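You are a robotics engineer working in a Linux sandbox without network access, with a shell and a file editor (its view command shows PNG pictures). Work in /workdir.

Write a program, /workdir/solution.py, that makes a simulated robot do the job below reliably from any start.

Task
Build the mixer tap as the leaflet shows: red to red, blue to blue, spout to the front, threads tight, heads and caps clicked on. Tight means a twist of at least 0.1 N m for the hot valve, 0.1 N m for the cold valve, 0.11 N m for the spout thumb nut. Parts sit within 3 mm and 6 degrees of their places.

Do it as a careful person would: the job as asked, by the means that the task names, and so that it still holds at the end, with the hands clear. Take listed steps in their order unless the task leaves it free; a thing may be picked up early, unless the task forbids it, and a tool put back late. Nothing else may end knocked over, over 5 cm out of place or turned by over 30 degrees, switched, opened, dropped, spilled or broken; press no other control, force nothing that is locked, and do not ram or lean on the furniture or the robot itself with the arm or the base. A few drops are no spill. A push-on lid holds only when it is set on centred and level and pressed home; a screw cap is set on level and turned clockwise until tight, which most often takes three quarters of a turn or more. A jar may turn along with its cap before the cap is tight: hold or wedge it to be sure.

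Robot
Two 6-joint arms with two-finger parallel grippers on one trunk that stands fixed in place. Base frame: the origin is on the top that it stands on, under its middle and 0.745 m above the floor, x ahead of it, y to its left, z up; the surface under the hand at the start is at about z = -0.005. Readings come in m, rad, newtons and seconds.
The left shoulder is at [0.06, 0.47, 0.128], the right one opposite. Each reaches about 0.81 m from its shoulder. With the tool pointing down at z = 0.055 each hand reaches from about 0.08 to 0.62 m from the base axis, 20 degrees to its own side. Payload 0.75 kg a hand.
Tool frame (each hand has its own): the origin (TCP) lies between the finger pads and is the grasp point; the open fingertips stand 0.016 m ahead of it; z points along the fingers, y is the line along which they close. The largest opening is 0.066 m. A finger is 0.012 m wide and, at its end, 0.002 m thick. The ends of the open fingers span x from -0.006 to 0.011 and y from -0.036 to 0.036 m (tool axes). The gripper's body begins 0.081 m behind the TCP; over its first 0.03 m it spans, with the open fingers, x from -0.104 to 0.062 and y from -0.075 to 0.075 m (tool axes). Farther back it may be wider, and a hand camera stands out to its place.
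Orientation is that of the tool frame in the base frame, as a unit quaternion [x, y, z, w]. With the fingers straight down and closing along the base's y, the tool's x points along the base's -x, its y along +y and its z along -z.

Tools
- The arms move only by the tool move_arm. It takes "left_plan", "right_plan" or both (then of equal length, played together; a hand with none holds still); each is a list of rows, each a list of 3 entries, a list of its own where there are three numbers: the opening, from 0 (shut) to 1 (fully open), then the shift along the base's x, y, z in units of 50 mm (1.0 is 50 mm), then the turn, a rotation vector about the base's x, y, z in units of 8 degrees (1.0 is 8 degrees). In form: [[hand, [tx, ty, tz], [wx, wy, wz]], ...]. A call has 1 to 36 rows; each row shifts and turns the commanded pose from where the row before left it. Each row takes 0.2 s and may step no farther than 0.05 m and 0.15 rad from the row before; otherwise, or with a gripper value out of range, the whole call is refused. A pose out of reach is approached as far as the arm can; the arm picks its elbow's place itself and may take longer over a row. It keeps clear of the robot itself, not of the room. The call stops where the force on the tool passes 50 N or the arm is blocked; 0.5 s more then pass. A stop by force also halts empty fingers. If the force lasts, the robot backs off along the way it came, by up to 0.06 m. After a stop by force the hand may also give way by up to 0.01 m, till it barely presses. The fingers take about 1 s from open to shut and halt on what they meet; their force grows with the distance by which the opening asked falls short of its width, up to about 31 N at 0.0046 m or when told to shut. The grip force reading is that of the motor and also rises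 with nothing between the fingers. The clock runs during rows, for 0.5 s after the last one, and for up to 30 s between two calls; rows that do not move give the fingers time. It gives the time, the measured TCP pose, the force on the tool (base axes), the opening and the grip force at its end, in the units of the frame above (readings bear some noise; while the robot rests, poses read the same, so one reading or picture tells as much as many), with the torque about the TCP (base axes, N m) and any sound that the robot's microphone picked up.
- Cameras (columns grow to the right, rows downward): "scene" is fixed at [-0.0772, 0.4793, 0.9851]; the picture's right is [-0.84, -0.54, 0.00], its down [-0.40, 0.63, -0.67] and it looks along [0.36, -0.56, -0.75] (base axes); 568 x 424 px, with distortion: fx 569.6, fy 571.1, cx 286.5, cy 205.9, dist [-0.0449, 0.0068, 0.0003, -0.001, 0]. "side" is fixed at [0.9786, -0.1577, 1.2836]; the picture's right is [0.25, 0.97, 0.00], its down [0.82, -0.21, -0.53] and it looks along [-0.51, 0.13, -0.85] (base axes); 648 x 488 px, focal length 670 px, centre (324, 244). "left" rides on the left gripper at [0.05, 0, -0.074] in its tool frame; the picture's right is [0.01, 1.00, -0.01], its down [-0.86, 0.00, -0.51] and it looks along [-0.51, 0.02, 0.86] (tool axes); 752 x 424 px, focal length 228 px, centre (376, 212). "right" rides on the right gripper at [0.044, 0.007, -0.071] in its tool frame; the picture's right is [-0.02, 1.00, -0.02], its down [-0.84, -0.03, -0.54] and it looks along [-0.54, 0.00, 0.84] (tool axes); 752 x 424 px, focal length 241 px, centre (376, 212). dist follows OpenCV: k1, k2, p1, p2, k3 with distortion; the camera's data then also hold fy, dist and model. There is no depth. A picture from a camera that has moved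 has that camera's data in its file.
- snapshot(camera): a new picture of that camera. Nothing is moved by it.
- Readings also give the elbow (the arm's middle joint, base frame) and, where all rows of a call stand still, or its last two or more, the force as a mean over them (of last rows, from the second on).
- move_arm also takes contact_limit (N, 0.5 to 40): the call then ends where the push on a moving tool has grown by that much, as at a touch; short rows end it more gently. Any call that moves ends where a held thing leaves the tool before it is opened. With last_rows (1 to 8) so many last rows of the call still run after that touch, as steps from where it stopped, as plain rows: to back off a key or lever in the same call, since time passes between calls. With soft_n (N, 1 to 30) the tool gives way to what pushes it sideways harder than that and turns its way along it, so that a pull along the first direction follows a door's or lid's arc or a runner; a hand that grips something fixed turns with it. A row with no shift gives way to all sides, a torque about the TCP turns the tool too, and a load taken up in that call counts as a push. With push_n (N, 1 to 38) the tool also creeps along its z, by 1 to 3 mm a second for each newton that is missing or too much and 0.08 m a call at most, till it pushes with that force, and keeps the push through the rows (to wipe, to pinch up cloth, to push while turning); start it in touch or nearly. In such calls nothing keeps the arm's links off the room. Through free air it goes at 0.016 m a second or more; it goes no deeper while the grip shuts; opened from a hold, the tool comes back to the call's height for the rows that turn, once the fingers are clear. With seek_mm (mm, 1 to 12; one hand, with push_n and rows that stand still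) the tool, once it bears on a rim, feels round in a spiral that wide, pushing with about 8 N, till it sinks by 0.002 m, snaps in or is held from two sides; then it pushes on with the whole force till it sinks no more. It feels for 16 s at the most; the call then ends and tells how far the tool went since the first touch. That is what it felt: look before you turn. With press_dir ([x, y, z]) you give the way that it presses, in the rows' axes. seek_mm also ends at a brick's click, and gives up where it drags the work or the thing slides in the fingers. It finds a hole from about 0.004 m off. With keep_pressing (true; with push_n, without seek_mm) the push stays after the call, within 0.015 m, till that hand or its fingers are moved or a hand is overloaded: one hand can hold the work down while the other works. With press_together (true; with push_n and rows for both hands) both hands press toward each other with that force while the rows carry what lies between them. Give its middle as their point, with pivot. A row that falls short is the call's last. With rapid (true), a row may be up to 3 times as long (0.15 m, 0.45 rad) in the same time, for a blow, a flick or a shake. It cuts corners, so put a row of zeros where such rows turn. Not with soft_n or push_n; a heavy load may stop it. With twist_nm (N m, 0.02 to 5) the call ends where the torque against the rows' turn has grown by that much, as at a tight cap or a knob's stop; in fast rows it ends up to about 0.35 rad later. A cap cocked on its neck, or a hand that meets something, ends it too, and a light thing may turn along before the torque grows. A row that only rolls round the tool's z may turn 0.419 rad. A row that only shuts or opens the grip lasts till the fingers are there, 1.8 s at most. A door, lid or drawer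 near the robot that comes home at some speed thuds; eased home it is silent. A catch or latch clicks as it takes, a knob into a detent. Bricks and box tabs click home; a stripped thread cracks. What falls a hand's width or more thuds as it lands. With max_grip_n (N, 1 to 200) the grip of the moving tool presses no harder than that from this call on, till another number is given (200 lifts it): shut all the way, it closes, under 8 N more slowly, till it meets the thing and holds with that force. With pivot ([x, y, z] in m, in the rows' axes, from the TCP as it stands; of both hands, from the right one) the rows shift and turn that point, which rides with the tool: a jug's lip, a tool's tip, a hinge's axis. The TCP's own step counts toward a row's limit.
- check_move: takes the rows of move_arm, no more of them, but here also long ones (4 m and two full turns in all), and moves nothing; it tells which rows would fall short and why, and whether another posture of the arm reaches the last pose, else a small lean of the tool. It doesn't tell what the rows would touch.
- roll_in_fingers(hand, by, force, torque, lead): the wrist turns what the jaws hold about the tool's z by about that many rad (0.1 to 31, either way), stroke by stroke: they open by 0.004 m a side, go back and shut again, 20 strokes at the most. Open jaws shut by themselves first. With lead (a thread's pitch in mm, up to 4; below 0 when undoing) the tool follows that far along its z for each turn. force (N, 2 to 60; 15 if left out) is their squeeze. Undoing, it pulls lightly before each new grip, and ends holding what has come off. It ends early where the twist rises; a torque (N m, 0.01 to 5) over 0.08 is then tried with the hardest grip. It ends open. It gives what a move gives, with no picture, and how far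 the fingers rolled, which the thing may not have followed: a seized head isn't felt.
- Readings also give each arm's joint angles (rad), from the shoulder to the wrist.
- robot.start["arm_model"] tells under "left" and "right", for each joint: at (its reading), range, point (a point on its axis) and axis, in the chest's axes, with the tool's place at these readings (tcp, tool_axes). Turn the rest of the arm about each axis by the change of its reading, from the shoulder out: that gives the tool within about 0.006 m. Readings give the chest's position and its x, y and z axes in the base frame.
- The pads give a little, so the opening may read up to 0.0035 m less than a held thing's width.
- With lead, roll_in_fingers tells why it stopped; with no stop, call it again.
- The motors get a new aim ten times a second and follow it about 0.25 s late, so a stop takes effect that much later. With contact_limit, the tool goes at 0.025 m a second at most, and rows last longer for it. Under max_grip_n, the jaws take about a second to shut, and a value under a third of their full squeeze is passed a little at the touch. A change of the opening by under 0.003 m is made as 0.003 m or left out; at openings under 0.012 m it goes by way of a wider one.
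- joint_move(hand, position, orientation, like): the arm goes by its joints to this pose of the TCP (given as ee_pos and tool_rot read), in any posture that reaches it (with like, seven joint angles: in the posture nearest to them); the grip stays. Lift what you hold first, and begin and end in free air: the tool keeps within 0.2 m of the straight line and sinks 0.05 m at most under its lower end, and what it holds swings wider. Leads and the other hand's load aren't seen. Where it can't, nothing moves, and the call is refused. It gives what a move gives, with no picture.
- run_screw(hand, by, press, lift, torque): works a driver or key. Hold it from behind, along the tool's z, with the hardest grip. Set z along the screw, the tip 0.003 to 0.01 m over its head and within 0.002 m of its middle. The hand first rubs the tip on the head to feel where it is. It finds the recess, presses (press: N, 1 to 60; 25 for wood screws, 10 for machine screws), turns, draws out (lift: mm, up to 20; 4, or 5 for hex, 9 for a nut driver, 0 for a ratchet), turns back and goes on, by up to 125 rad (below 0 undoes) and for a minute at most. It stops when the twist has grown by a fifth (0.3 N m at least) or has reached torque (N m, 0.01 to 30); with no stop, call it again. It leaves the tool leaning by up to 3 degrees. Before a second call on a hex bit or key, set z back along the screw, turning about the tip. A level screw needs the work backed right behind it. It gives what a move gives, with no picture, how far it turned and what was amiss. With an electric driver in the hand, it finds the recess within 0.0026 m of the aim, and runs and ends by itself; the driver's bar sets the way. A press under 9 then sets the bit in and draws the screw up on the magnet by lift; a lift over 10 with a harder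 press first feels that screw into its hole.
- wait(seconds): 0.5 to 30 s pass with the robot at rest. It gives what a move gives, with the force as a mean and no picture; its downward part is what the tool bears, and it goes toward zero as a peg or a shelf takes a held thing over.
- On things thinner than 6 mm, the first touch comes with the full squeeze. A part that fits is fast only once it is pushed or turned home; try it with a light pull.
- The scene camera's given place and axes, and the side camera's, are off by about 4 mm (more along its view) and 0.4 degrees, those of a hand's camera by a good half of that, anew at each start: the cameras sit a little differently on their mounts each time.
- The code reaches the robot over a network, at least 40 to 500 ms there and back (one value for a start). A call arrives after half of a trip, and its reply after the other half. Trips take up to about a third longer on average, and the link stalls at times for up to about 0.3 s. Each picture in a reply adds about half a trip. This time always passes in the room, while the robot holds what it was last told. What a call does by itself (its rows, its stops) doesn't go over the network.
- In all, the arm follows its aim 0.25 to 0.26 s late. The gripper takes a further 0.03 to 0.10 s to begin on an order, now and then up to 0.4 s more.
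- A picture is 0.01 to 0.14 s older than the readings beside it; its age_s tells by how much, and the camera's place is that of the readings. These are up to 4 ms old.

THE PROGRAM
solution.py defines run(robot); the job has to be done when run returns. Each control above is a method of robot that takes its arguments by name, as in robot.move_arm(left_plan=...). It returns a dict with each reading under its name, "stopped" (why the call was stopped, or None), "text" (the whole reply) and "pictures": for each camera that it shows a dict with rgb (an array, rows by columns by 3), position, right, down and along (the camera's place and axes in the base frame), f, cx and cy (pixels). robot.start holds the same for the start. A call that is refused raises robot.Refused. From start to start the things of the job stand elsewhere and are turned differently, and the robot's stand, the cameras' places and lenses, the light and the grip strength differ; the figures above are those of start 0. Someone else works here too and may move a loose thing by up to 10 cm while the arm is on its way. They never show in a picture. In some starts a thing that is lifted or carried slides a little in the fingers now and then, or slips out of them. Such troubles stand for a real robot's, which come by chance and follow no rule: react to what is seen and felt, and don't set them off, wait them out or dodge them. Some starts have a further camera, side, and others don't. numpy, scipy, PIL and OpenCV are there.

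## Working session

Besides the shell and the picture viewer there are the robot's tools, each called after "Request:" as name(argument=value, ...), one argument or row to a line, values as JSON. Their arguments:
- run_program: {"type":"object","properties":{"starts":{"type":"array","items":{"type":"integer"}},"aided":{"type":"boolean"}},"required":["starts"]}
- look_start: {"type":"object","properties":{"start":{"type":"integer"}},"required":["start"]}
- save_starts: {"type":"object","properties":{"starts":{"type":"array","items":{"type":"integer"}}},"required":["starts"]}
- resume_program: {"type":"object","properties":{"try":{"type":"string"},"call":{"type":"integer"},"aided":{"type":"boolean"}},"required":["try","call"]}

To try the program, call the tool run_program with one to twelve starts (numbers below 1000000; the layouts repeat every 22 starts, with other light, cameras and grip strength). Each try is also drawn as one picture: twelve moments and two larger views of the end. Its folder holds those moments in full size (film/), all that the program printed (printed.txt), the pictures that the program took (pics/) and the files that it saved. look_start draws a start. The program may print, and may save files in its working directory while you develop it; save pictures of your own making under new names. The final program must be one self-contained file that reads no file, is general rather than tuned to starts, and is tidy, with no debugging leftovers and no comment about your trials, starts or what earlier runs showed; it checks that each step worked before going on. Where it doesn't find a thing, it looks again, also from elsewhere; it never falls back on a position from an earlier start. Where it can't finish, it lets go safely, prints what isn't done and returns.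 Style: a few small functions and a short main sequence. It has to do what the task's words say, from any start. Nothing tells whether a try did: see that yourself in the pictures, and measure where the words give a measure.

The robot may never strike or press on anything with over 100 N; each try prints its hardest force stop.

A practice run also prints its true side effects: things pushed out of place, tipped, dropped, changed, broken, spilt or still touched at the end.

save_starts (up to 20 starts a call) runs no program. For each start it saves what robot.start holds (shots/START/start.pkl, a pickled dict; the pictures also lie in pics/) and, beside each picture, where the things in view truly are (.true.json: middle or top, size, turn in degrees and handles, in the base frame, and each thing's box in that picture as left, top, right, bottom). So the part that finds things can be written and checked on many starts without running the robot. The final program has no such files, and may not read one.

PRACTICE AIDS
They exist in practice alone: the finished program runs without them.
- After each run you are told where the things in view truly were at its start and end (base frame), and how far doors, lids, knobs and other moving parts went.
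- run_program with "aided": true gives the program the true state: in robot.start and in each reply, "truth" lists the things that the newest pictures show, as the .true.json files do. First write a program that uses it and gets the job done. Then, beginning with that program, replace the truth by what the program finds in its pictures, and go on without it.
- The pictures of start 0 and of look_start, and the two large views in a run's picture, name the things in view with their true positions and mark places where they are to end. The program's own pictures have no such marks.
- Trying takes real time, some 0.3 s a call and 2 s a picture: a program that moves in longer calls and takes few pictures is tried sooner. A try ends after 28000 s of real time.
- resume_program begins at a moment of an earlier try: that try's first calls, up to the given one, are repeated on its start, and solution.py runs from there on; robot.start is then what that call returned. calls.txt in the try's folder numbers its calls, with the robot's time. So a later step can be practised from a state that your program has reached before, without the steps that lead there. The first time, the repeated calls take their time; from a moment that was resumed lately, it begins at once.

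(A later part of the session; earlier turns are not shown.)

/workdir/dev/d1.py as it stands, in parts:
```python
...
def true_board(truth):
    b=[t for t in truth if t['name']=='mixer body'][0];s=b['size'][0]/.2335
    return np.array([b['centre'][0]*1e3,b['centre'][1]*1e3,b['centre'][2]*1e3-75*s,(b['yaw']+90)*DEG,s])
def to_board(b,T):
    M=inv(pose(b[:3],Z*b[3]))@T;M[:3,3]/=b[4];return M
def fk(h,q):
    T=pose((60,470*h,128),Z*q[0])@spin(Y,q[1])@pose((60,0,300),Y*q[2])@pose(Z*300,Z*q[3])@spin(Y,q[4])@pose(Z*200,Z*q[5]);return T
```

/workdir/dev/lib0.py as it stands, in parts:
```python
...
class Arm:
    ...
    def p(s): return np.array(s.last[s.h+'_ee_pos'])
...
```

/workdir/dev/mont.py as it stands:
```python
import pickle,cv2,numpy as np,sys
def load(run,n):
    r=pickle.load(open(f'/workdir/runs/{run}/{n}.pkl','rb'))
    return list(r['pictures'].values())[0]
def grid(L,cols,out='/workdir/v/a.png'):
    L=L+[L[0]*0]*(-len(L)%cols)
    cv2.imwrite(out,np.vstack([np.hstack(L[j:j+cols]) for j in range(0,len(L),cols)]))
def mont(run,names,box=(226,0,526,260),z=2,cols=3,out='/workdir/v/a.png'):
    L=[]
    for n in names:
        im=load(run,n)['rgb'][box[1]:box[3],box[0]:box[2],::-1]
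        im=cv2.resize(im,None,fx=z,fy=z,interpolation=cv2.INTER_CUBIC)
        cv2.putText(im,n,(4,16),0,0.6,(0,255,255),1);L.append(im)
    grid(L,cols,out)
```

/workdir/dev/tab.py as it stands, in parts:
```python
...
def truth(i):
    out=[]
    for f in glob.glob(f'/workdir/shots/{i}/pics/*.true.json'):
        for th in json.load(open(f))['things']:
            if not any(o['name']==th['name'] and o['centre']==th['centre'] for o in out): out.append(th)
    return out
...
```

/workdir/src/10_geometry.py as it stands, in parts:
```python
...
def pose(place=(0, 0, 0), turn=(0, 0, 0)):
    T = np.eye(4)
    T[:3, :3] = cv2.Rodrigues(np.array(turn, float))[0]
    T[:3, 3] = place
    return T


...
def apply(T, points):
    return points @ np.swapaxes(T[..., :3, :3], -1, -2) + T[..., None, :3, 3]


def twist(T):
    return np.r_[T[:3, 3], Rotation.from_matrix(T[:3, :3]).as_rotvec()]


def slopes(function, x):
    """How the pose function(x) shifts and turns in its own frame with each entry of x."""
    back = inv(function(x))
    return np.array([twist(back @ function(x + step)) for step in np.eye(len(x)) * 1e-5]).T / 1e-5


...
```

View /workdir/v/a.png

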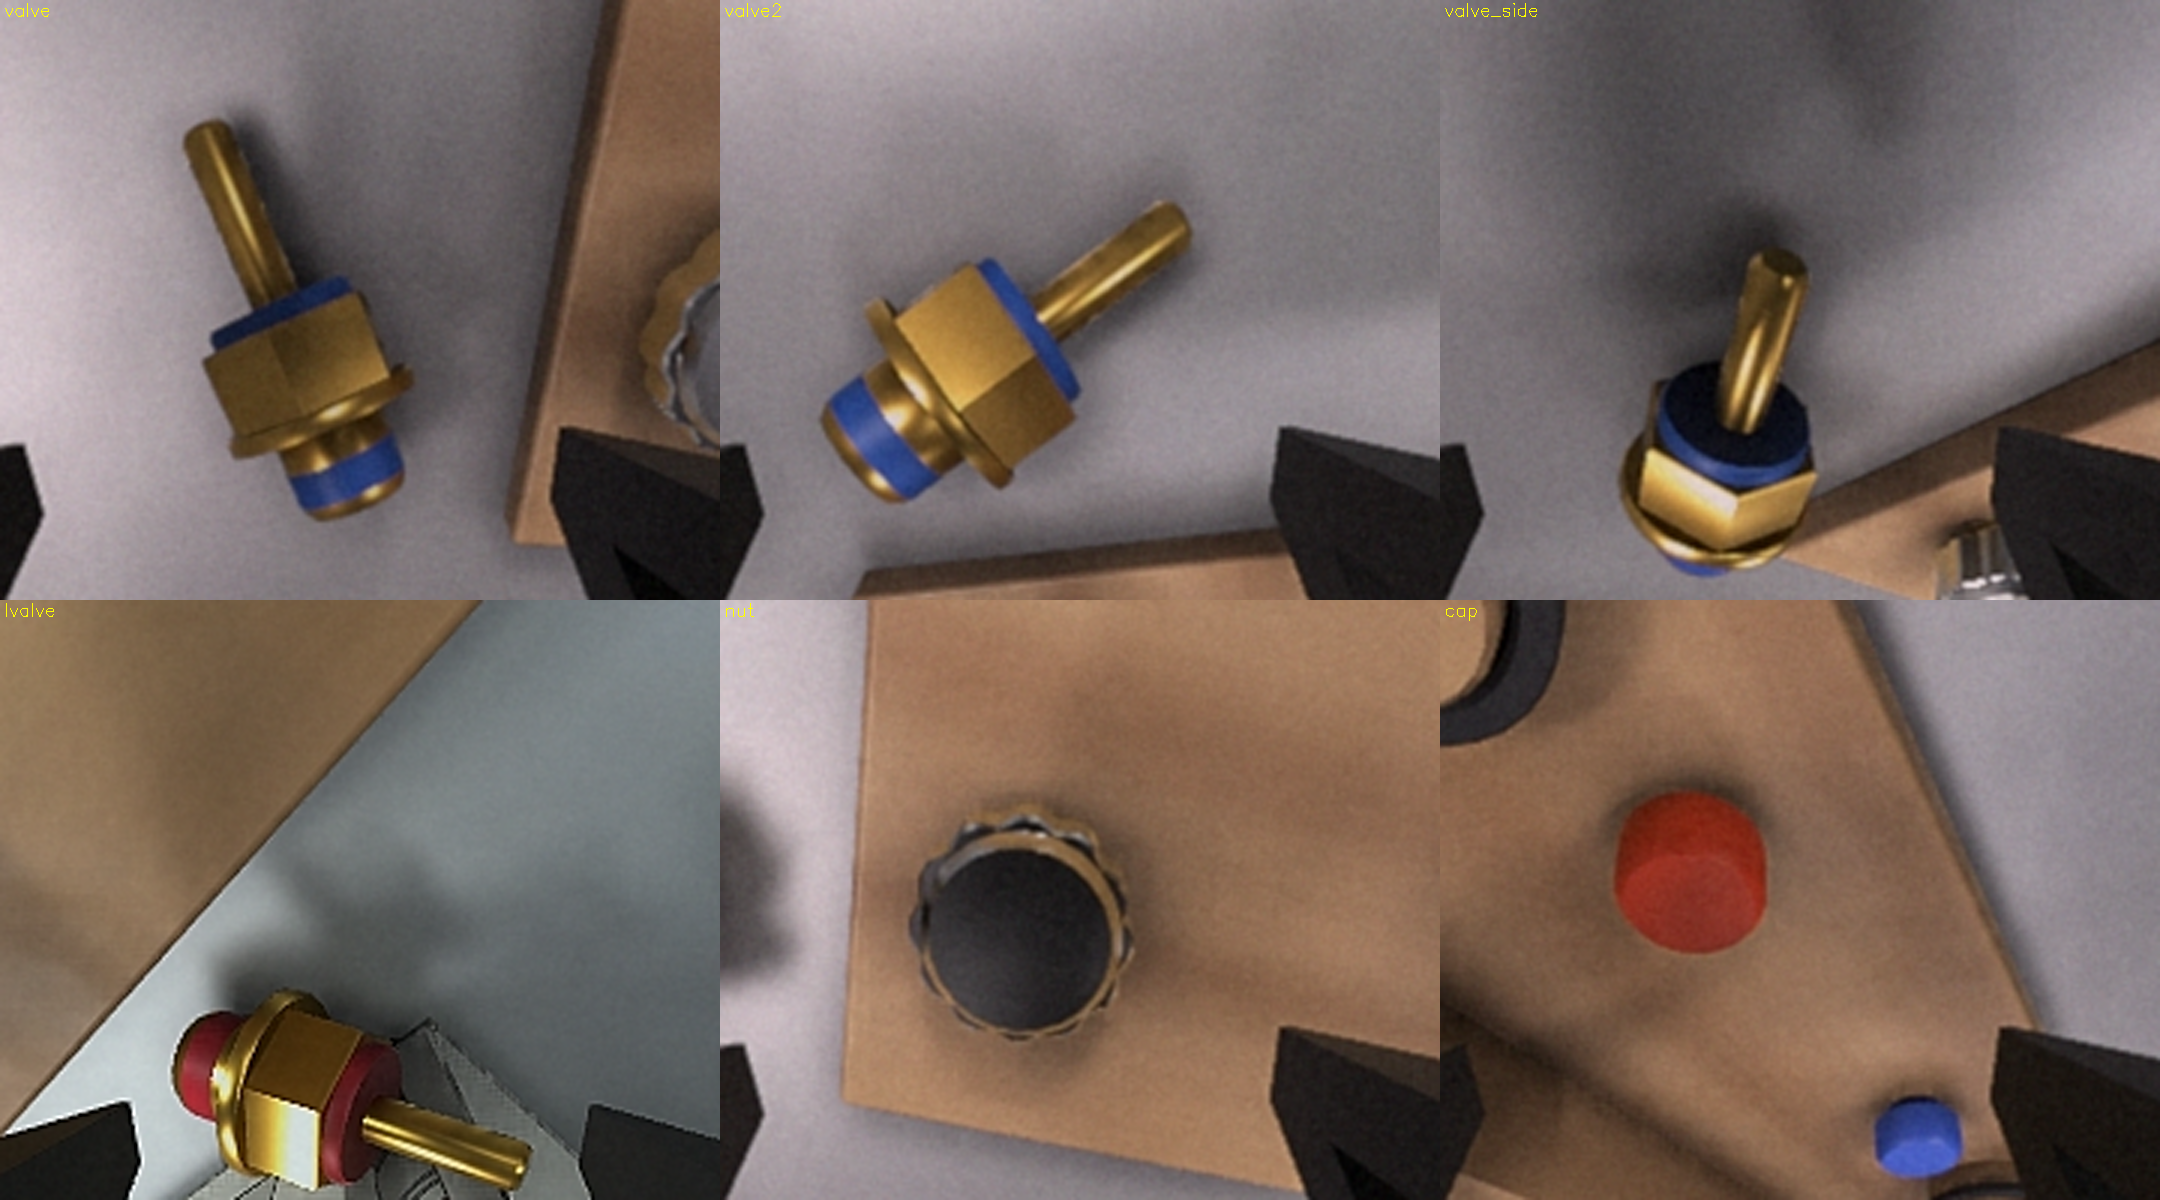

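View /workdir/v/b.png

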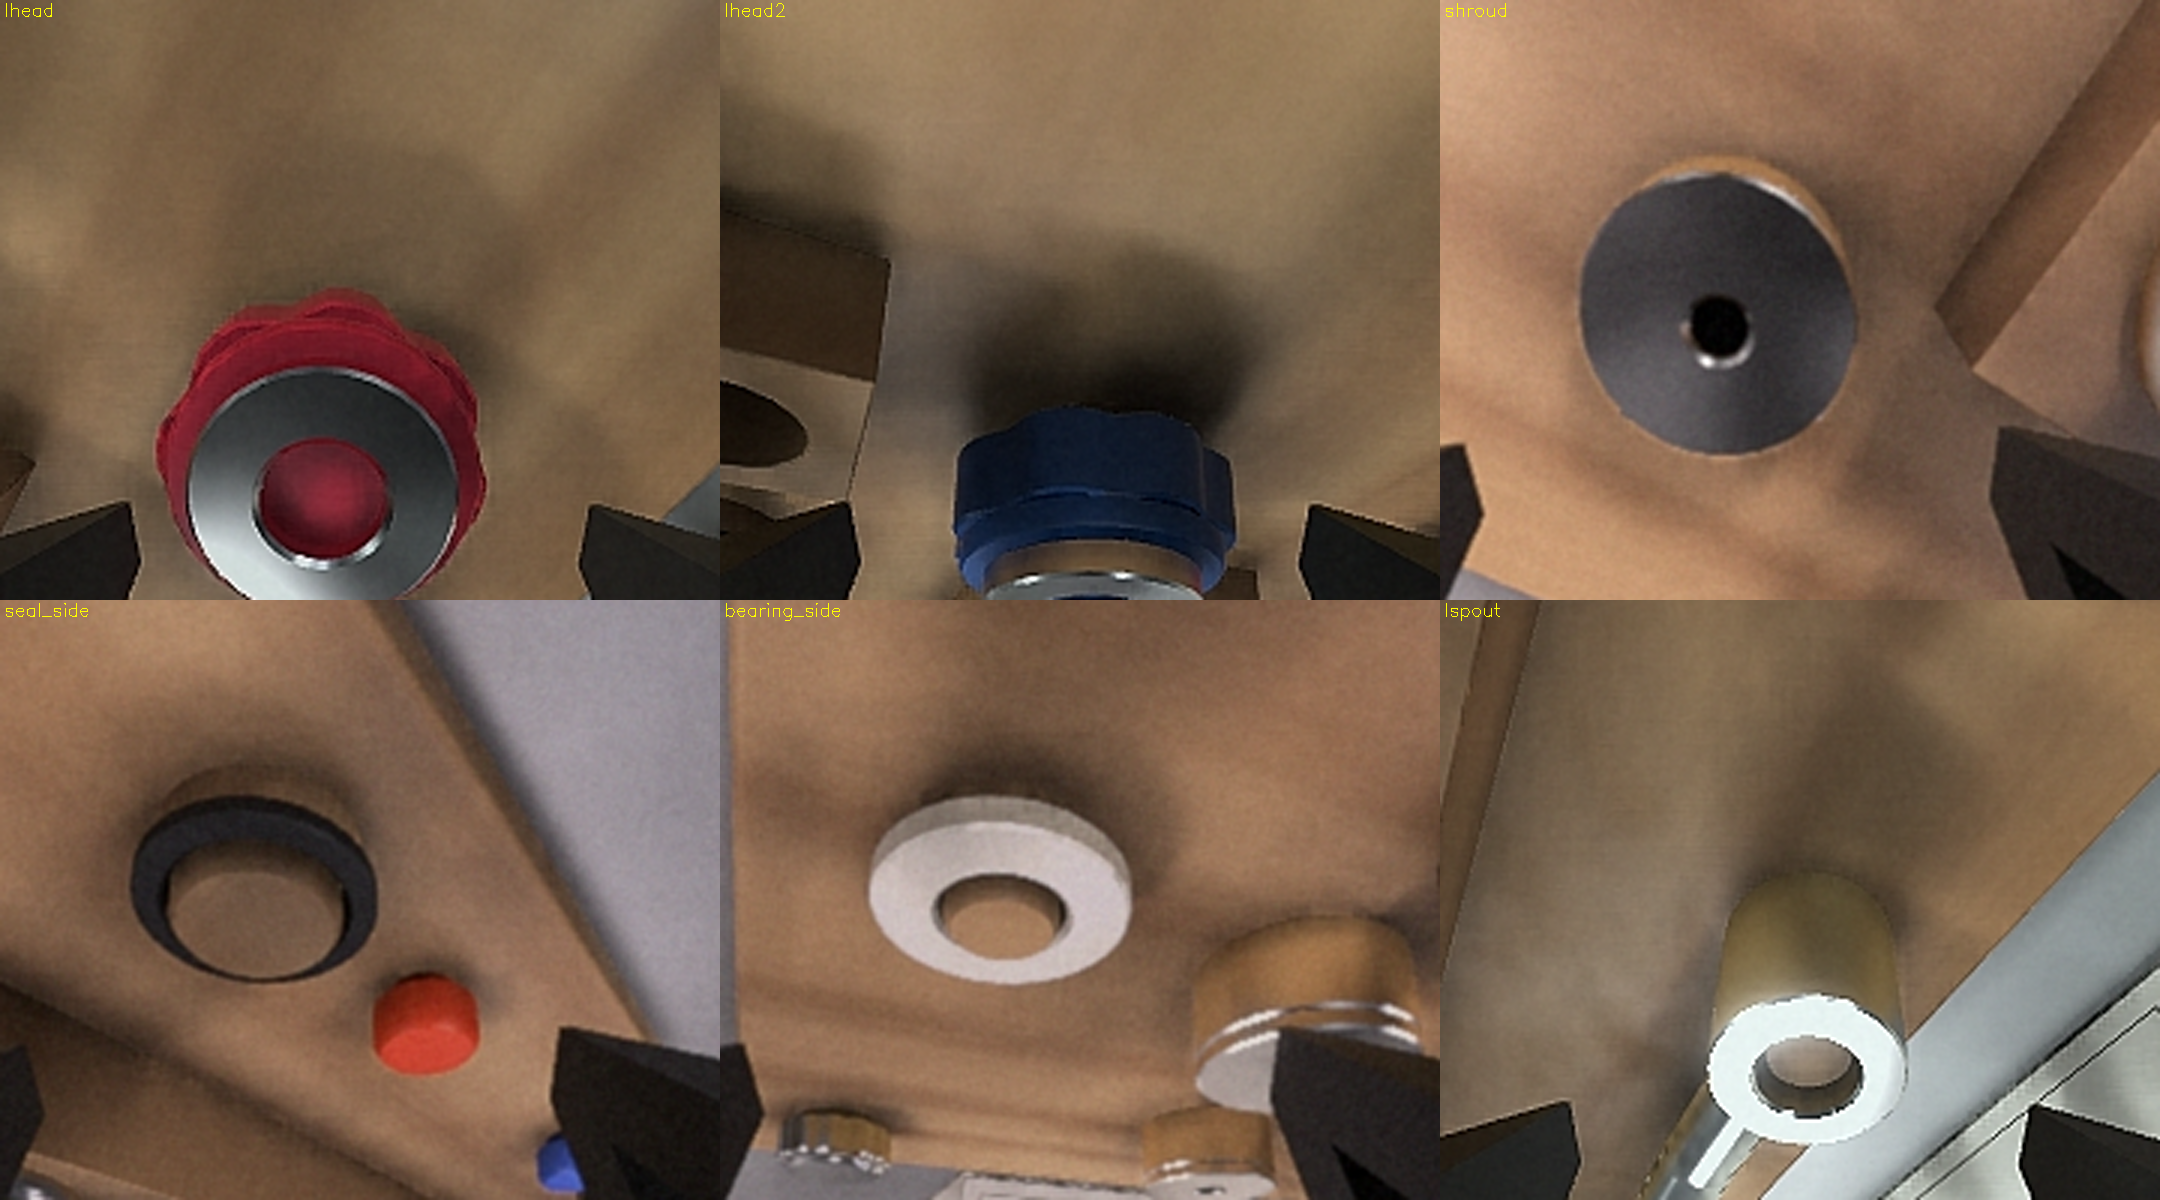

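```bash
cd /workdir/dev && cat > c2.py <<'EOF'
from d1 import *
from scipy.optimize import least_squares
D=pickle.load(open('c1.pkl','rb'))
for (st,sg),L in D.items():
    L=[l for l in L if l[3]>.5]
    G=[]
    for q,*_ in L:
        T=fk(sg,q);Jq=slopes(lambda q:fk(sg,q)@pose((-20,0,-120)),q);G.append(-(T[:3,:3]@Jq[:3])[2])
    def cam(y,i):
        q,Tc,H,qual,mount,b0,_=L[i];g=G[i]
        return to_board(b0+y[:5],fk(sg,q+y[5:11]+np.r_[0,y[17]*g[1]/500,y[18]*g[2]/300,0,y[19]*g[4]/80,0])@mount@pose(y[11:14],y[14:17]))
    sig=np.r_[.5,.5,.5,.006,.003,[.03,.03,.03,.05,.05,.05],[2.5]*3,[.005]*3,[.03]*3]
    def res(y):
        return np.r_[np.concatenate([twist(inv(cam(y,i))@L[i][1])/np.r_[[.5]*3,[.004]*3] for i in range(len(L))]),y/sig]
    r=least_squares(res,np.zeros(20),x_scale=sig,loss='soft_l1');y=r.x
    E=np.array([twist(inv(cam(y,i))@L[i][1]) for i in range(len(L))])
    print(st,sg,len(L),'board',y[:3],y[3]/DEG,y[4],'\n  off mrad',y[5:11]*1e3,'mount',y[11:14],y[14:17]*1e3,'flex',y[17:]*1e3,'\n  rms',E[:,:3].std(0),E[:,3:].std(0)*1e3)
    dq=np.array([np.linalg.solve(slopes(lambda q:fk(sg,q)@L[i][4],L[i][0]),E[i]) for i in range(len(L))])
    print('  dq rms',dq.std(0)*1e3)
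    if st==0:
        for i in range(len(L)): print('   ',i,L[i][0],dq[i]*1e3,np.sign(L[i][0]-L[i-1][0]))
EOF
python c2.py
```

```text
0 1 28 board [-0.33  1.21 -0.13] 0.43195070481913966 -0.0011052316219015044 
  off mrad [ -0.32   2.47  -3.27  14.71  10.41 -21.01] mount [-1.34  1.44 -0.85] [ 2.09 -1.19 -0.6 ] flex [-2.46 -1.35  3.21] 
  rms [0.29 0.34 0.28] [1.13 1.57 1.26]
  dq rms [0.74 2.78 5.69 1.53 3.58 1.25]
    0 [-0.98  0.38  1.   -0.    1.78 -0.  ] [ 1.51 -2.44  5.86 -0.62 -4.52  0.82] [ 1.  1. -1. -1.  1.  1.]
    1 [-1.    0.46  0.86  0.01  1.84 -0.04] [ 1.5  -1.36  4.25 -0.81 -3.14  0.27] [-1.  1. -1.  1.  1. -1.]
    2 [-1.09  0.63  0.79  0.    1.75 -0.  ] [-0.74  2.63 -6.01  1.18  3.91 -0.41] [-1.  1. -1. -1. -1.  1.]
    3 [-1.08  0.58  0.89  0.    1.73  0.03] [-0.83  1.47 -3.58  1.6   2.99 -0.44] [ 1. -1.  1. -1. -1.  1.]
    4 [-1.02  0.28  1.37  0.    1.52  0.  ] [-0.2   0.55 -0.19  1.07  0.21  1.8 ] [ 1. -1.  1. -1. -1. -1.]
    5 [-1.03  0.23  1.45 -0.02  1.48 -0.04] [-0.61 -0.19  1.    1.63 -0.06  0.28] [-1. -1.  1. -1. -1. -1.]
    6 [-0.94  0.43  1.12 -0.    1.62  0.14] [ 0.77  0.48  1.39 -0.75 -0.7   1.5 ] [ 1.  1. -1.  1.  1.  1.]
    7 [-0.96  0.41  1.16  0.05  1.62  0.12] [ 0.35  0.25  1.32 -0.04 -0.85  1.03] [-1. -1.  1.  1. -1. -1.]
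    8 [-1.02  0.91  0.26  0.    1.99 -0.46] [  0.5  -10.84  23.19  -2.08  -9.52  -2.32] [-1.  1. -1. -1.  1. -1.]
    9 [-1.04  0.75  0.63  0.04  1.81 -0.5 ] [ 0.89  2.65 -4.94 -1.37  3.81 -0.08] [-1. -1.  1.  1. -1. -1.]
    10 [-1.12  0.7   0.69  0.    1.79  0.95] [ 0.99  1.2  -3.48 -1.91  1.55 -1.14] [-1. -1.  1. -1. -1.  1.]
    11 [-1.14  0.66  0.77 -0.01  1.77  0.95] [ 0.82  0.51 -3.23 -1.72  1.73 -0.48] [-1. -1.  1. -1. -1. -1.]
    12 [-0.99  0.62  0.84  0.    1.73 -1.62] [ 0.48  5.59 -9.52 -1.91  8.92 -1.12] [ 1. -1.  1.  1. -1. -1.]
    13 [-1.03  0.62  0.83  0.03  1.73 -1.66] [ -0.82   5.73 -10.27  -0.1    9.43  -1.34] [-1.  1. -1.  1.  1. -1.]
    14 [-1.03  0.51  1.02  0.    1.65  0.22] [-0.14  0.37 -0.55  0.69  0.29  0.51] [-1. -1.  1. -1. -1.  1.]
    15 [-1.08  0.5   1.04  0.    1.62  0.19] [-0.45  0.23 -0.83  1.01  0.71 -0.12] [-1. -1.  1.  1. -1. -1.]
    16 [-1.27 -0.14  2.09  0.82  0.73 -1.23] [ 0.31 -1.42  1.25 -1.27 -1.85  1.68] [-1. -1.  1.  1. -1. -1.]
    17 [-1.34 -0.1   2.06  0.86  0.81 -1.3 ] [ 0.43 -1.52  0.64 -1.02 -2.12  1.34] [-1.  1. -1.  1.  1. -1.]
    18 [-0.98 -0.06  2.06 -0.77  0.33  0.91] [-1.03  1.3   0.62 -6.49 -1.    3.22] [ 1.  1.  1. -1. -1.  1.]
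    19 [-0.99 -0.09  2.09 -0.62  0.35  0.75] [-1.43 -1.11  1.03 -1.72 -0.8  -0.64] [-1. -1.  1.  1.  1. -1.]
    20 [-1.33  0.27  1.46  0.47  1.14 -1.07] [ 0.73 -0.39 -1.78 -0.68  0.73  2.19] [-1.  1. -1.  1.  1. -1.]
    21 [-1.33  0.27  1.46  0.43  1.14 -1.05] [ 0.07  0.35 -2.52 -0.14  1.41  0.69] [ 1. -1.  1. -1. -1.  1.]
    22 [-1.21  0.28  1.4   0.31  1.21 -0.88] [ 0.5   0.12 -1.65 -0.71  1.54  2.01] [ 1.  1. -1. -1.  1.  1.]
    23 [-1.2   0.29  1.4   0.35  1.2  -0.87] [ 0.12  0.13 -1.64 -0.35  1.8   1.23] [ 1.  1. -1.  1. -1.  1.]
    24 [-0.97  0.23  1.48 -0.19  1.17  0.59] [ 0.19  0.53  1.01 -1.2  -1.49  1.67] [ 1. -1.  1. -1. -1.  1.]
    25 [-0.98  0.23  1.48 -0.16  1.13  0.55] [-0.33  0.47  0.61 -0.37 -0.97 -0.08] [-1. -1.  1.  1. -1. -1.]
    26 [-1.11 -0.18  2.05  0.27  0.71 -0.44] [-0.49 -0.75  1.02 -0.97 -1.53  1.81] [-1. -1.  1.  1. -1. -1.]
    27 [-1.16 -0.2   2.08  0.31  0.7  -0.47] [-0.49 -0.33  0.67 -0.46 -1.96  1.35] [-1. -1.  1.  1. -1. -1.]
0 -1 30 board [ 0.8   2.94 -0.45] 1.0064055033399943 -0.004548033541599971 
  off mrad [ 22.37  -4.68  12.45 -11.35 -49.9  -16.18] mount [-0.19  0.77  2.92] [0.17 0.5  0.12] flex [ 3.54 -4.98 -1.66] 
  rms [0.25 0.43 0.2 ] [1.54 0.82 1.69]
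  dq rms [1.05 1.08 2.17 1.97 2.2  2.17]
    0 [ 0.75 -0.03  1.56  0.    1.64  0.01] [-0.74  1.26 -1.22  1.11  0.27  0.23] [-1.  1. -1.  1.  1. -1.]
    1 [ 0.79  0.02  1.48 -0.04  1.67  0.04] [-0.03  0.75 -0.7   0.62 -0.27  1.01] [ 1.  1. -1. -1.  1.  1.]
    2 [0.91 0.04 1.66 0.   1.45 0.  ] [-0.18  0.54 -0.55  0.81  0.15  1.21] [ 1.  1.  1.  1. -1. -1.]
    3 [ 0.88 -0.01  1.74 -0.01  1.41 -0.02] [ 0.03  0.93 -1.47  0.63  0.79  1.41] [-1. -1.  1. -1. -1. -1.]
    4 [ 1.06  0.29  1.34 -0.    1.53 -0.  ] [-0.11 -1.5   3.55  0.22 -3.8   0.07] [ 1.  1. -1.  1.  1.  1.]
    5 [ 1.    0.27  1.4   0.04  1.48 -0.05] [-0.23 -1.84  3.42 -0.23 -2.91  0.45] [-1. -1.  1.  1. -1. -1.]
    6 [0.97 0.16 1.53 0.   1.48 0.84] [ 1.33 -2.79  4.47 -3.26 -5.24  2.03] [-1. -1.  1. -1. -1.  1.]
    7 [0.99 0.13 1.58 0.01 1.45 0.9 ] [ 1.11 -2.15  3.49 -2.83 -4.69  2.15] [ 1. -1.  1.  1. -1.  1.]
    8 [ 0.75  0.1   1.61 -0.    1.46 -2.16] [-0.36  1.02 -2.35 -0.64  4.01  1.81] [-1. -1.  1. -1.  1. -1.]
    9 [ 0.77  0.11  1.59 -0.01  1.43 -2.12] [-1.06  0.57 -1.25 -0.25  3.62  1.14] [ 1.  1. -1. -1. -1.  1.]
    10 [ 0.9   0.11  1.6   0.    1.46 -0.3 ] [ 1.36 -0.9   1.34 -1.16 -0.67  3.09] [ 1. -1.  1.  1.  1.  1.]
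    11 [ 0.93  0.04  1.67 -0.01  1.43 -0.26] [ 1.46 -0.92  1.36 -0.85 -1.16  2.24] [ 1. -1.  1. -1. -1.  1.]
    12 [ 0.77  0.16  1.52 -0.    1.48 -0.44] [-0.1  -0.91 -0.01 -0.14  1.26 -0.03] [-1.  1. -1.  1.  1. -1.]
    13 [ 0.77  0.13  1.57 -0.05  1.48 -0.41] [-0.81 -1.    0.17  0.99  0.71 -0.45] [-1. -1.  1. -1. -1.  1.]
    14 [ 0.89  0.09  1.61  0.    1.46 -1.59] [ 1.51  0.92 -1.74 -0.91  2.65  3.33] [ 1. -1.  1.  1. -1. -1.]
    15 [ 0.86  0.09  1.61 -0.03  1.47 -1.63] [ 0.41  0.54 -1.44 -0.22  2.79  1.7 ] [-1. -1. -1. -1.  1. -1.]
    16 [ 0.88  0.16  1.51 -0.    1.49 -0.22] [-0.   -0.46  0.62  0.24 -0.62  0.83] [ 1.  1. -1.  1.  1.  1.]
    17 [ 0.9   0.14  1.55  0.01  1.46 -0.16] [ 0.11 -0.15  0.25 -0.03 -0.66  0.42] [ 1. -1.  1.  1. -1.  1.]
    18 [ 0.53 -0.14  2.11  0.91  0.84 -1.42] [ 0.53  0.12 -4.64 -6.56  1.38  4.95] [-1. -1.  1.  1. -1. -1.]
    19 [ 0.56 -0.15  2.12  0.9   0.81 -1.39] [ 1.57  1.11 -4.94 -6.95  0.87  7.37] [ 1. -1.  1. -1. -1.  1.]
    20 [ 0.06 -0.61  2.43  0.77  1.18 -1.5 ] [ 2.51  0.28 -3.29 -2.88 -2.01  3.8 ] [-1. -1.  1. -1.  1. -1.]
    21 [ 0.11 -0.62  2.43  0.73  1.16 -1.46] [ 4.34 -1.07 -2.24 -3.57 -3.25  6.12] [ 1. -1.  1. -1. -1.  1.]
    22 [ 1.03 -0.6   2.35 -0.36  0.99  0.75] [ 0.36  0.87 -0.4   0.18  0.63 -1.41] [ 1.  1. -1. -1. -1.  1.]
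    23 [ 1.01 -0.6   2.35 -0.37  0.99  0.73] [ 0.34  0.71 -0.87 -0.06  1.37 -1.44] [-1. -1.  1. -1.  1. -1.]
    24 [ 1.55 -0.35  2.36 -1.07  0.98  1.69] [ 1.    1.2  -0.53  0.52  1.45 -0.89] [ 1.  1.  1. -1. -1.  1.]
    25 [ 1.48 -0.41  2.4  -1.07  0.92  1.63] [ 0.25  1.49  0.08 -0.53  0.59 -0.38] [-1. -1.  1. -1. -1. -1.]
    26 [ 1.01 -0.34  2.13 -0.14  0.95  0.33] [ 0.23 -0.5   0.18  0.22  0.81 -0.97] [-1.  1. -1.  1.  1. -1.]
    27 [ 1.02 -0.32  2.11 -0.19  0.96  0.36] [ 0.15 -0.26  0.16 -0.05  0.72 -0.93] [ 1.  1. -1. -1.  1.  1.]
    28 [ 1.42 -0.37  2.23 -0.67  1.05  1.34] [ 0.58 -0.31  0.84  0.23  0.46 -1.5 ] [ 1. -1.  1. -1.  1.  1.]
    29 [ 1.49 -0.33  2.22 -0.71  1.07  1.45] [ 0.44  0.21  1.32 -0.94 -0.61  0.04] [ 1.  1. -1. -1.  1.  1.]
3 1 26 board [-0.16  0.27 -0.19] 0.13612669360404067 -0.002122893027695652 
  off mrad [ 26.69  -1.86  -5.8  -56.44  23.96 -40.64] mount [ 1.39  1.22 -1.32] [-2.25  4.23  1.58] flex [ 1.63 10.58 -4.11] 
  rms [0.37 0.54 0.34] [1.48 1.66 1.62]
  dq rms [0.88 1.67 3.3  1.9  3.19 1.72]
3 -1 30 board [ 0.23  0.3  -0.25] 0.07359267256839644 -0.0018751328875435676 
  off mrad [ 16.1    0.02  14.92 -24.1  -23.66  58.75] mount [-0.6  -0.26 -3.04] [-3.45 -2.28 -1.05] flex [ 1.37 -8.85 -1.  ] 
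  rms [0.3  0.6  0.19] [1.09 1.11 2.4 ]
  dq rms [0.78 1.14 2.31 1.82 2.05 2.03]
7 1 30 board [ 0.02 -0.08 -0.13] 0.02414831611795899 -0.0018975639049004663 
  off mrad [ 11.7    1.48   4.47 -31.25   4.77 -44.46] mount [-0.76  1.91 -4.95] [-1.45  0.51  0.16] flex [ 0.25 -4.2   1.17] 
  rms [0.26 0.38 0.18] [1.   1.12 1.38]
  dq rms [0.86 0.78 1.47 1.53 1.66 1.43]
7 -1 30 board [ 0.29  0.5  -0.17] 0.5736808637510354 -0.0024343827868725187 
  off mrad [ 25.13  -1.62   5.56 -37.59 -27.22  15.9 ] mount [ 0.18  0.72 -0.4 ] [-0.46 -1.86 -1.07] flex [ 3.64 -9.05  0.44] 
  rms [0.22 0.18 0.19] [0.89 0.79 1.09]
  dq rms [1.15 0.73 0.92 1.36 1.26 1.68]
21 1 28 board [-0.66  2.73 -0.18] 0.9616776307164111 0.00013684238474795477 
  off mrad [  0.8   13.63 -13.35  26.99  42.36 -51.86] mount [-0.88  1.34 -0.63] [-3.43  0.06 -0.27] flex [-4.23  7.01 -1.81] 
  rms [0.32 0.56 0.34] [1.29 0.75 1.06]
  dq rms [ 0.72 14.11 28.73  1.68 14.67  1.96]
21 -1 30 board [ 0.68  0.82 -0.03] 0.6946069713292392 -0.0032358219678876054 
  off mrad [ 23.62  -1.92  11.08 -40.08 -26.99 -80.57] mount [-0.56  1.71 -4.85] [-0.71 -3.1  -2.66] flex [ 2.21 -9.03  1.48] 
  rms [0.38 0.25 0.13] [1.19 1.15 0.87]
  dq rms [1.26 1.18 1.89 1.74 1.58 1.97]
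```

```bash
cd /workdir/dev && cat > t2.py <<'EOF'
from d1 import *
from tab import truth
for i in range(22):
    T=truth(i);b=true_board(T);B=pose(b[:3],Z*b[3])
    r=lambda p:'%3d/%3d'%tuple(norm(np.array(p[:2])-(60,470*h)) for h in (1,-1))
    P=lambda x,y:apply(B,np.array([x,y,0.])*b[4])[0]
    s=f'{i:2d} s{b[4]:.2f} hot {r(P(0,90))} post {r(P(0,0))} cold {r(P(0,-90))} spout {r(P(100,64))} |'
    for n,k in (('hot valve','hv'),('cold valve','cv'),('hot tap head','hh'),('cold tap head','ch'),('valve shroud','sh'),('spout thumb nut','nut')):
        for t in T:
            if t['name']==n: s+=f" {k} {r(np.array(t['centre'])*1e3)}"
    print(s)
EOF
python t2.py; python -c "
from mont import *
L=[cv2.imread(f'/workdir/shots/{i}/pics/000_{h}.png') for i in (1,2,3) for h in ('left','right')]
grid(L,2)"
```

```text
 0 s1.02 hot 512/548 post 598/473 cold 685/405 spout 582/589 | hv 522/734 cv 960/392 hh 484/648 ch 424/601 sh 766/406 sh 779/309 nut 890/398Traceback (most recent call last):
  File "/workdir/dev/t2.py", line 4, in <module>
    T=truth(i);b=true_board(T);B=pose(b[:3],Z*b[3])
                 ~~~~~~~~~~^^^
  File "/workdir/dev/d1.py", line 15, in true_board
    b=[t for t in truth if t['name']=='mixer body'][0];s=b['size'][0]/.2335
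      ~~~~~~~~~~~~~~~~~~~~~~~~~~~~~~~~~~~~~~~~~~~~~^^^
IndexError: list index out of range
```

View /workdir/v/a.png

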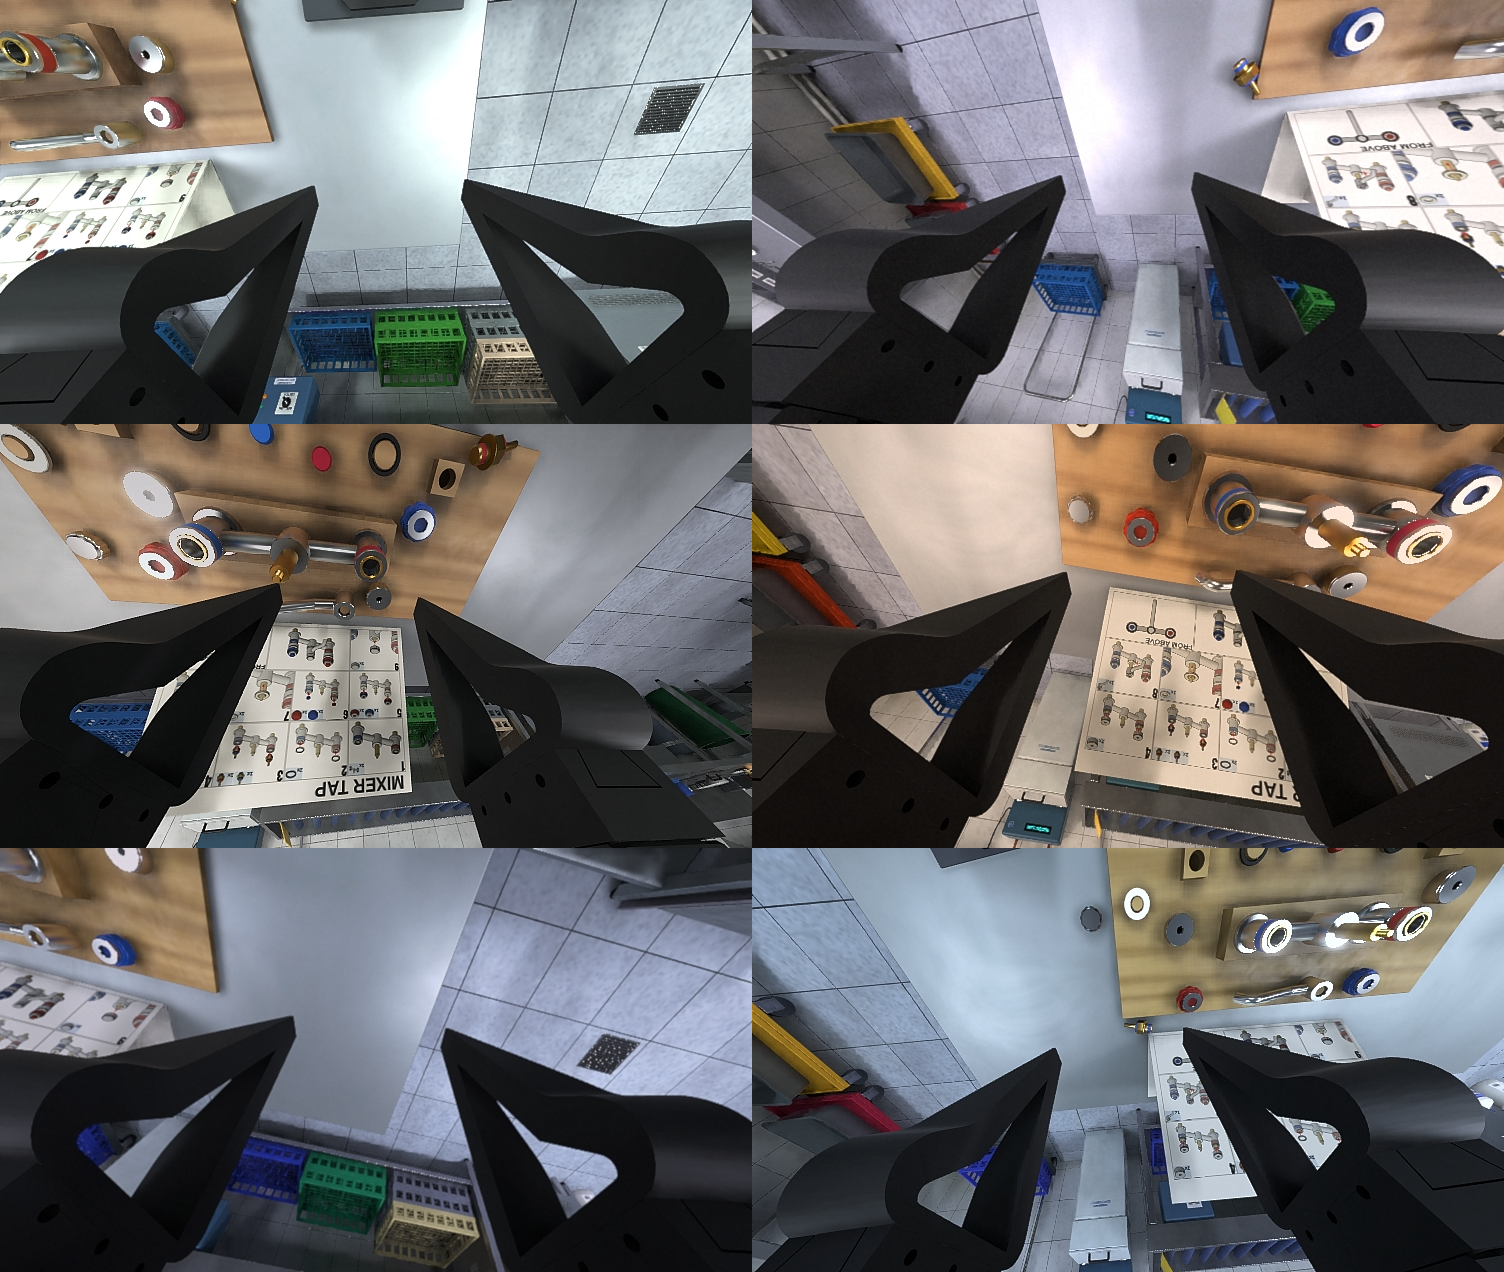

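```bash
cd /workdir/dev && sed -i 's/T=truth(i);b=true_board(T)/T=truth(i if any(t["name"]=="mixer body" for t in truth(i)) else i+22)\n    if not any(t["name"]=="mixer body" for t in T): print(i);continue\n    b=true_board(T)/' t2.py && python t2.py
```

```text
 0 s1.02 hot 512/548 post 598/473 cold 685/405 spout 582/589 | hv 522/734 cv 960/392 hh 484/648 ch 424/601 sh 766/406 sh 779/309 nut 890/398
1
 2 s1.04 hot 478/609 post 552/522 cold 631/439 spout 569/629 | hv 282/720 cv 729/261 hh 741/395 ch 399/662 sh 514/674 sh 683/364 nut 814/330
 3 s0.96 hot 544/547 post 615/470 cold 690/397 spout 624/573 | hv 397/589 cv 913/404 hh 803/408 ch 561/646 sh 429/647 sh 777/308 nut 890/211
 4 s0.98 hot 505/563 post 585/489 cold 667/421 spout 576/599 | hv 321/653 cv 911/355 hh 466/674 ch 761/448 sh 425/624 sh 767/334 nut 888/245
 5 s0.97 hot 512/582 post 588/508 cold 667/439 spout 590/616 | hv 425/627 cv 951/411 hh 480/715 ch 768/450 sh 466/661 sh 709/365 nut 824/364
 6 s1.02 hot 478/524 post 567/443 cold 657/366 spout 538/554 | hv 340/600 cv 918/207 hh 451/618 ch 725/286 sh 398/695 sh 743/382 nut 844/358
 7 s1.02 hot 442/579 post 528/497 cold 617/419 spout 511/607 | hv 296/710 cv 818/282 hh 725/399 ch 450/678 sh 354/630 sh 731/320 nut 739/229
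 8 s1.02 hot 497/599 post 578/524 cold 662/454 spout 577/639 | hv 507/855 cv 893/375 hh 791/466 ch 489/699 sh 426/668 sh 750/387 nut 741/275
 9 s0.95 hot 514/574 post 588/500 cold 665/431 spout 589/605 | hv 374/604 cv 806/336 hh 790/432 ch 529/663 sh 439/663 sh 737/351 nut 865/217
10 s1.02 hot 500/545 post 585/465 cold 672/391 spout 572/578 | hv 341/648 cv 722/252 hh 459/663 ch 800/388 sh 397/671 sh 735/358 nut 883/291
11
12 s1.02 hot 554/571 post 631/494 cold 711/423 spout 639/609 | hv 424/660 cv 809/176 hh 503/636 ch 570/657 sh 819/454 sh 799/365 nut 736/345
13 s0.94 hot 447/592 post 525/518 cold 605/448 spout 514/620 | hv 318/622 cv 791/393 hh 682/389 ch 690/452 sh 325/700 sh 437/678 nut 800/454
14 s1.02 hot 501/575 post 586/502 cold 673/435 spout 574/619 | hv 336/687 cv 752/221 hh 460/639 ch 792/452 sh 449/706 sh 771/347 nut 813/239
15 s0.96 hot 440/546 post 519/462 cold 600/378 spout 510/547 | hv 281/725 cv 692/249 hh 717/340 ch 359/667 sh 420/629 sh 739/262 nut 816/248
16 s1.01 hot 457/573 post 542/493 cold 629/418 spout 526/603 | hv 246/698 cv 869/144 hh 744/429 ch 713/357 sh 397/647 sh 425/689 nut 876/349
17 s1.01 hot 443/592 post 528/513 cold 614/439 spout 513/623 | hv 293/696 cv 830/309 hh 455/673 ch 707/463 sh 367/658 sh 729/350 nut 820/425
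18 s1.04 hot 504/527 post 590/443 cold 679/363 spout 578/555 | hv 431/514 cv 771/197 hh 745/326 ch 786/389 sh 448/591 sh 502/593 nut 874/322
19 s1.02 hot 509/544 post 595/468 cold 683/398 spout 580/583 | hv 356/702 cv 857/360 hh 481/669 ch 768/454 sh 433/610 sh 762/357 nut 819/196
20 s1.04 hot 530/595 post 611/520 cold 696/452 spout 614/639 | hv 374/679 cv 826/249 hh 821/448 ch 529/696 sh 439/678 sh 786/363 nut 861/367
21 s1.02 hot 511/620 post 590/547 cold 672/480 spout 594/664 | hv 468/801 cv 916/336 hh 519/685 ch 799/476 sh 417/688 sh 714/405 nut 886/457
```

```bash
cd /workdir && for r in 008 009; do echo == $r; sed -n '/^def run/,$p' runs/${r}_start0/solution.py; head -c 5000 runs/${r}_start0/printed.txt; done
```

```text
== 008
def run(robot):
    a=Arm(robot,'right');K=Kin(robot.start,'right')
    log=[];f=open('o.txt','w')
    def rep(tag,q):
        qm=np.array(a.last['right_joint angles'])[IDX]
        log.append((tag,q.copy(),{k:v for k,v in a.last.items() if k!='pictures'}))
        Z=rv([0,0,-q0[0]])
        print(tag,'c',((q-q0)*1e3).round(0).astype(int),'q',((qm-q0)*1e3).round(0).astype(int),'p',(Z@(a.p-K.fk(q0)[0])*1e3).round(1),(Z@a.last['right_wrist_force']).round(1),(Z@a.last['right_ft_torque']).round(2),file=f,flush=True)
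    cur=[None]
    def jm(q):
        p,R=K.fk(q);cur[0]=q
        a.last=robot.joint_move(hand='right',position=list(p),orientation=list(Rot.from_matrix(R).as_quat()),like=list(np.insert(q,2,0)))
    def path(Q,tag):
        rows=[];p0,R0=K.fk(cur[0])
        for q in Q:
            p,R=K.fk(q);rows.append([1,list((p-p0)/.05),list(np.degrees(vr(R@R0.T))/8)]);p0,R0=p,R
        cur[0]=q;a.last=robot.move_arm(right_plan=rows);rep(tag,q)
    q0=K.ik(np.array([0.32,-0.16,0.16]),Rz(50)@DOWN,K.at);E=np.eye(6)
    for i in range(5):
        jm(q0-.06);path([q0-E[5]*.04,q0,q0,q0],'rep')
    for j in (4,1):
        for d in range(2,18,2): q=q0+E[j]*d*1e-3;path([q-E[5]*.04,q,q,q],'j%d'%j)
        for d in range(14,-16,-3 if j==1 else -2): 
            if j==1 or d>0: q=q0+E[j]*d*1e-3;path([q-E[5]*.04,q,q,q],'j%d'%j)
        jm(q0-.06);path([q0-E[5]*.04,q0,q0,q0],'rep')
    for i in range(6): path([q0-.06,q0-.06,q0-E[5]*.04,q0,q0,q0],'rep2')
Traceback (most recent call last):
  File "solution.py", line 85, in run
    jm(q0-.06);path([q0-E[5]*.04,q0,q0,q0],'rep')
               ~~~~^^^^^^^^^^^^^^^^^^^^^^^^^^^^^^
  File "solution.py", line 82, in path
    cur[0]=q;a.last=robot.move_arm(right_plan=rows);rep(tag,q)
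                    ~~~~~~~~~~~~~~^^^^^^^^^^^^^^^^^
Refused: row 1 steps farther than a row can; nothing moved
== 009
def run(robot):
    a=Arm(robot,'right');K=Kin(robot.start,'right')
    log=[];f=open('o.txt','w')
    def rep(tag,q):
        qm=np.array(a.last['right_joint angles'])[IDX]
        log.append((tag,q.copy(),{k:v for k,v in a.last.items() if k!='pictures'}))
        Z=rv([0,0,-q0[0]])
        print(tag,'c',((q-q0)*1e3).round(0).astype(int),'q',((qm-q0)*1e3).round(0).astype(int),'p',(Z@(a.p-K.fk(q0)[0])*1e3).round(1),(Z@a.last['right_wrist_force']).round(1),(Z@a.last['right_ft_torque']).round(2),file=f,flush=True)
    cur=[None]
    def jm(q):
        p,R=K.fk(q);cur[0]=q
        a.last=robot.joint_move(hand='right',position=list(p),orientation=list(Rot.from_matrix(R).as_quat()),like=list(np.insert(q,2,0)))
    def path(Q,tag):
        rows=[];p0,R0=K.fk(cur[0])
        for q in Q:
            p,R=K.fk(q);rows.append([1,list((p-p0)/.05),list(np.degrees(vr(R@R0.T))/8)]);p0,R0=p,R
        cur[0]=q;a.last=robot.move_arm(right_plan=rows);rep(tag,q)
    q0=K.ik(np.array([0.32,-0.16,0.16]),Rz(50)@DOWN,K.at);E=np.eye(6)
    for i in range(5):
        jm(q0-.04);path([q0-E[5]*.04,q0,q0,q0],'rep')
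    for j in (4,1):
        for d in range(2,18,2): q=q0+E[j]*d*1e-3;path([q-E[5]*.04,q,q,q],'j%d'%j)
        for d in range(14,-16,-3 if j==1 else -2): 
            if j==1 or d>0: q=q0+E[j]*d*1e-3;path([q-E[5]*.04,q,q,q],'j%d'%j)
        jm(q0-.04);path([q0-E[5]*.04,q0,q0,q0],'rep')
    for i in range(6): path([q0-.04,q0-.04,q0-E[5]*.04,q0,q0,q0],'rep2')
```

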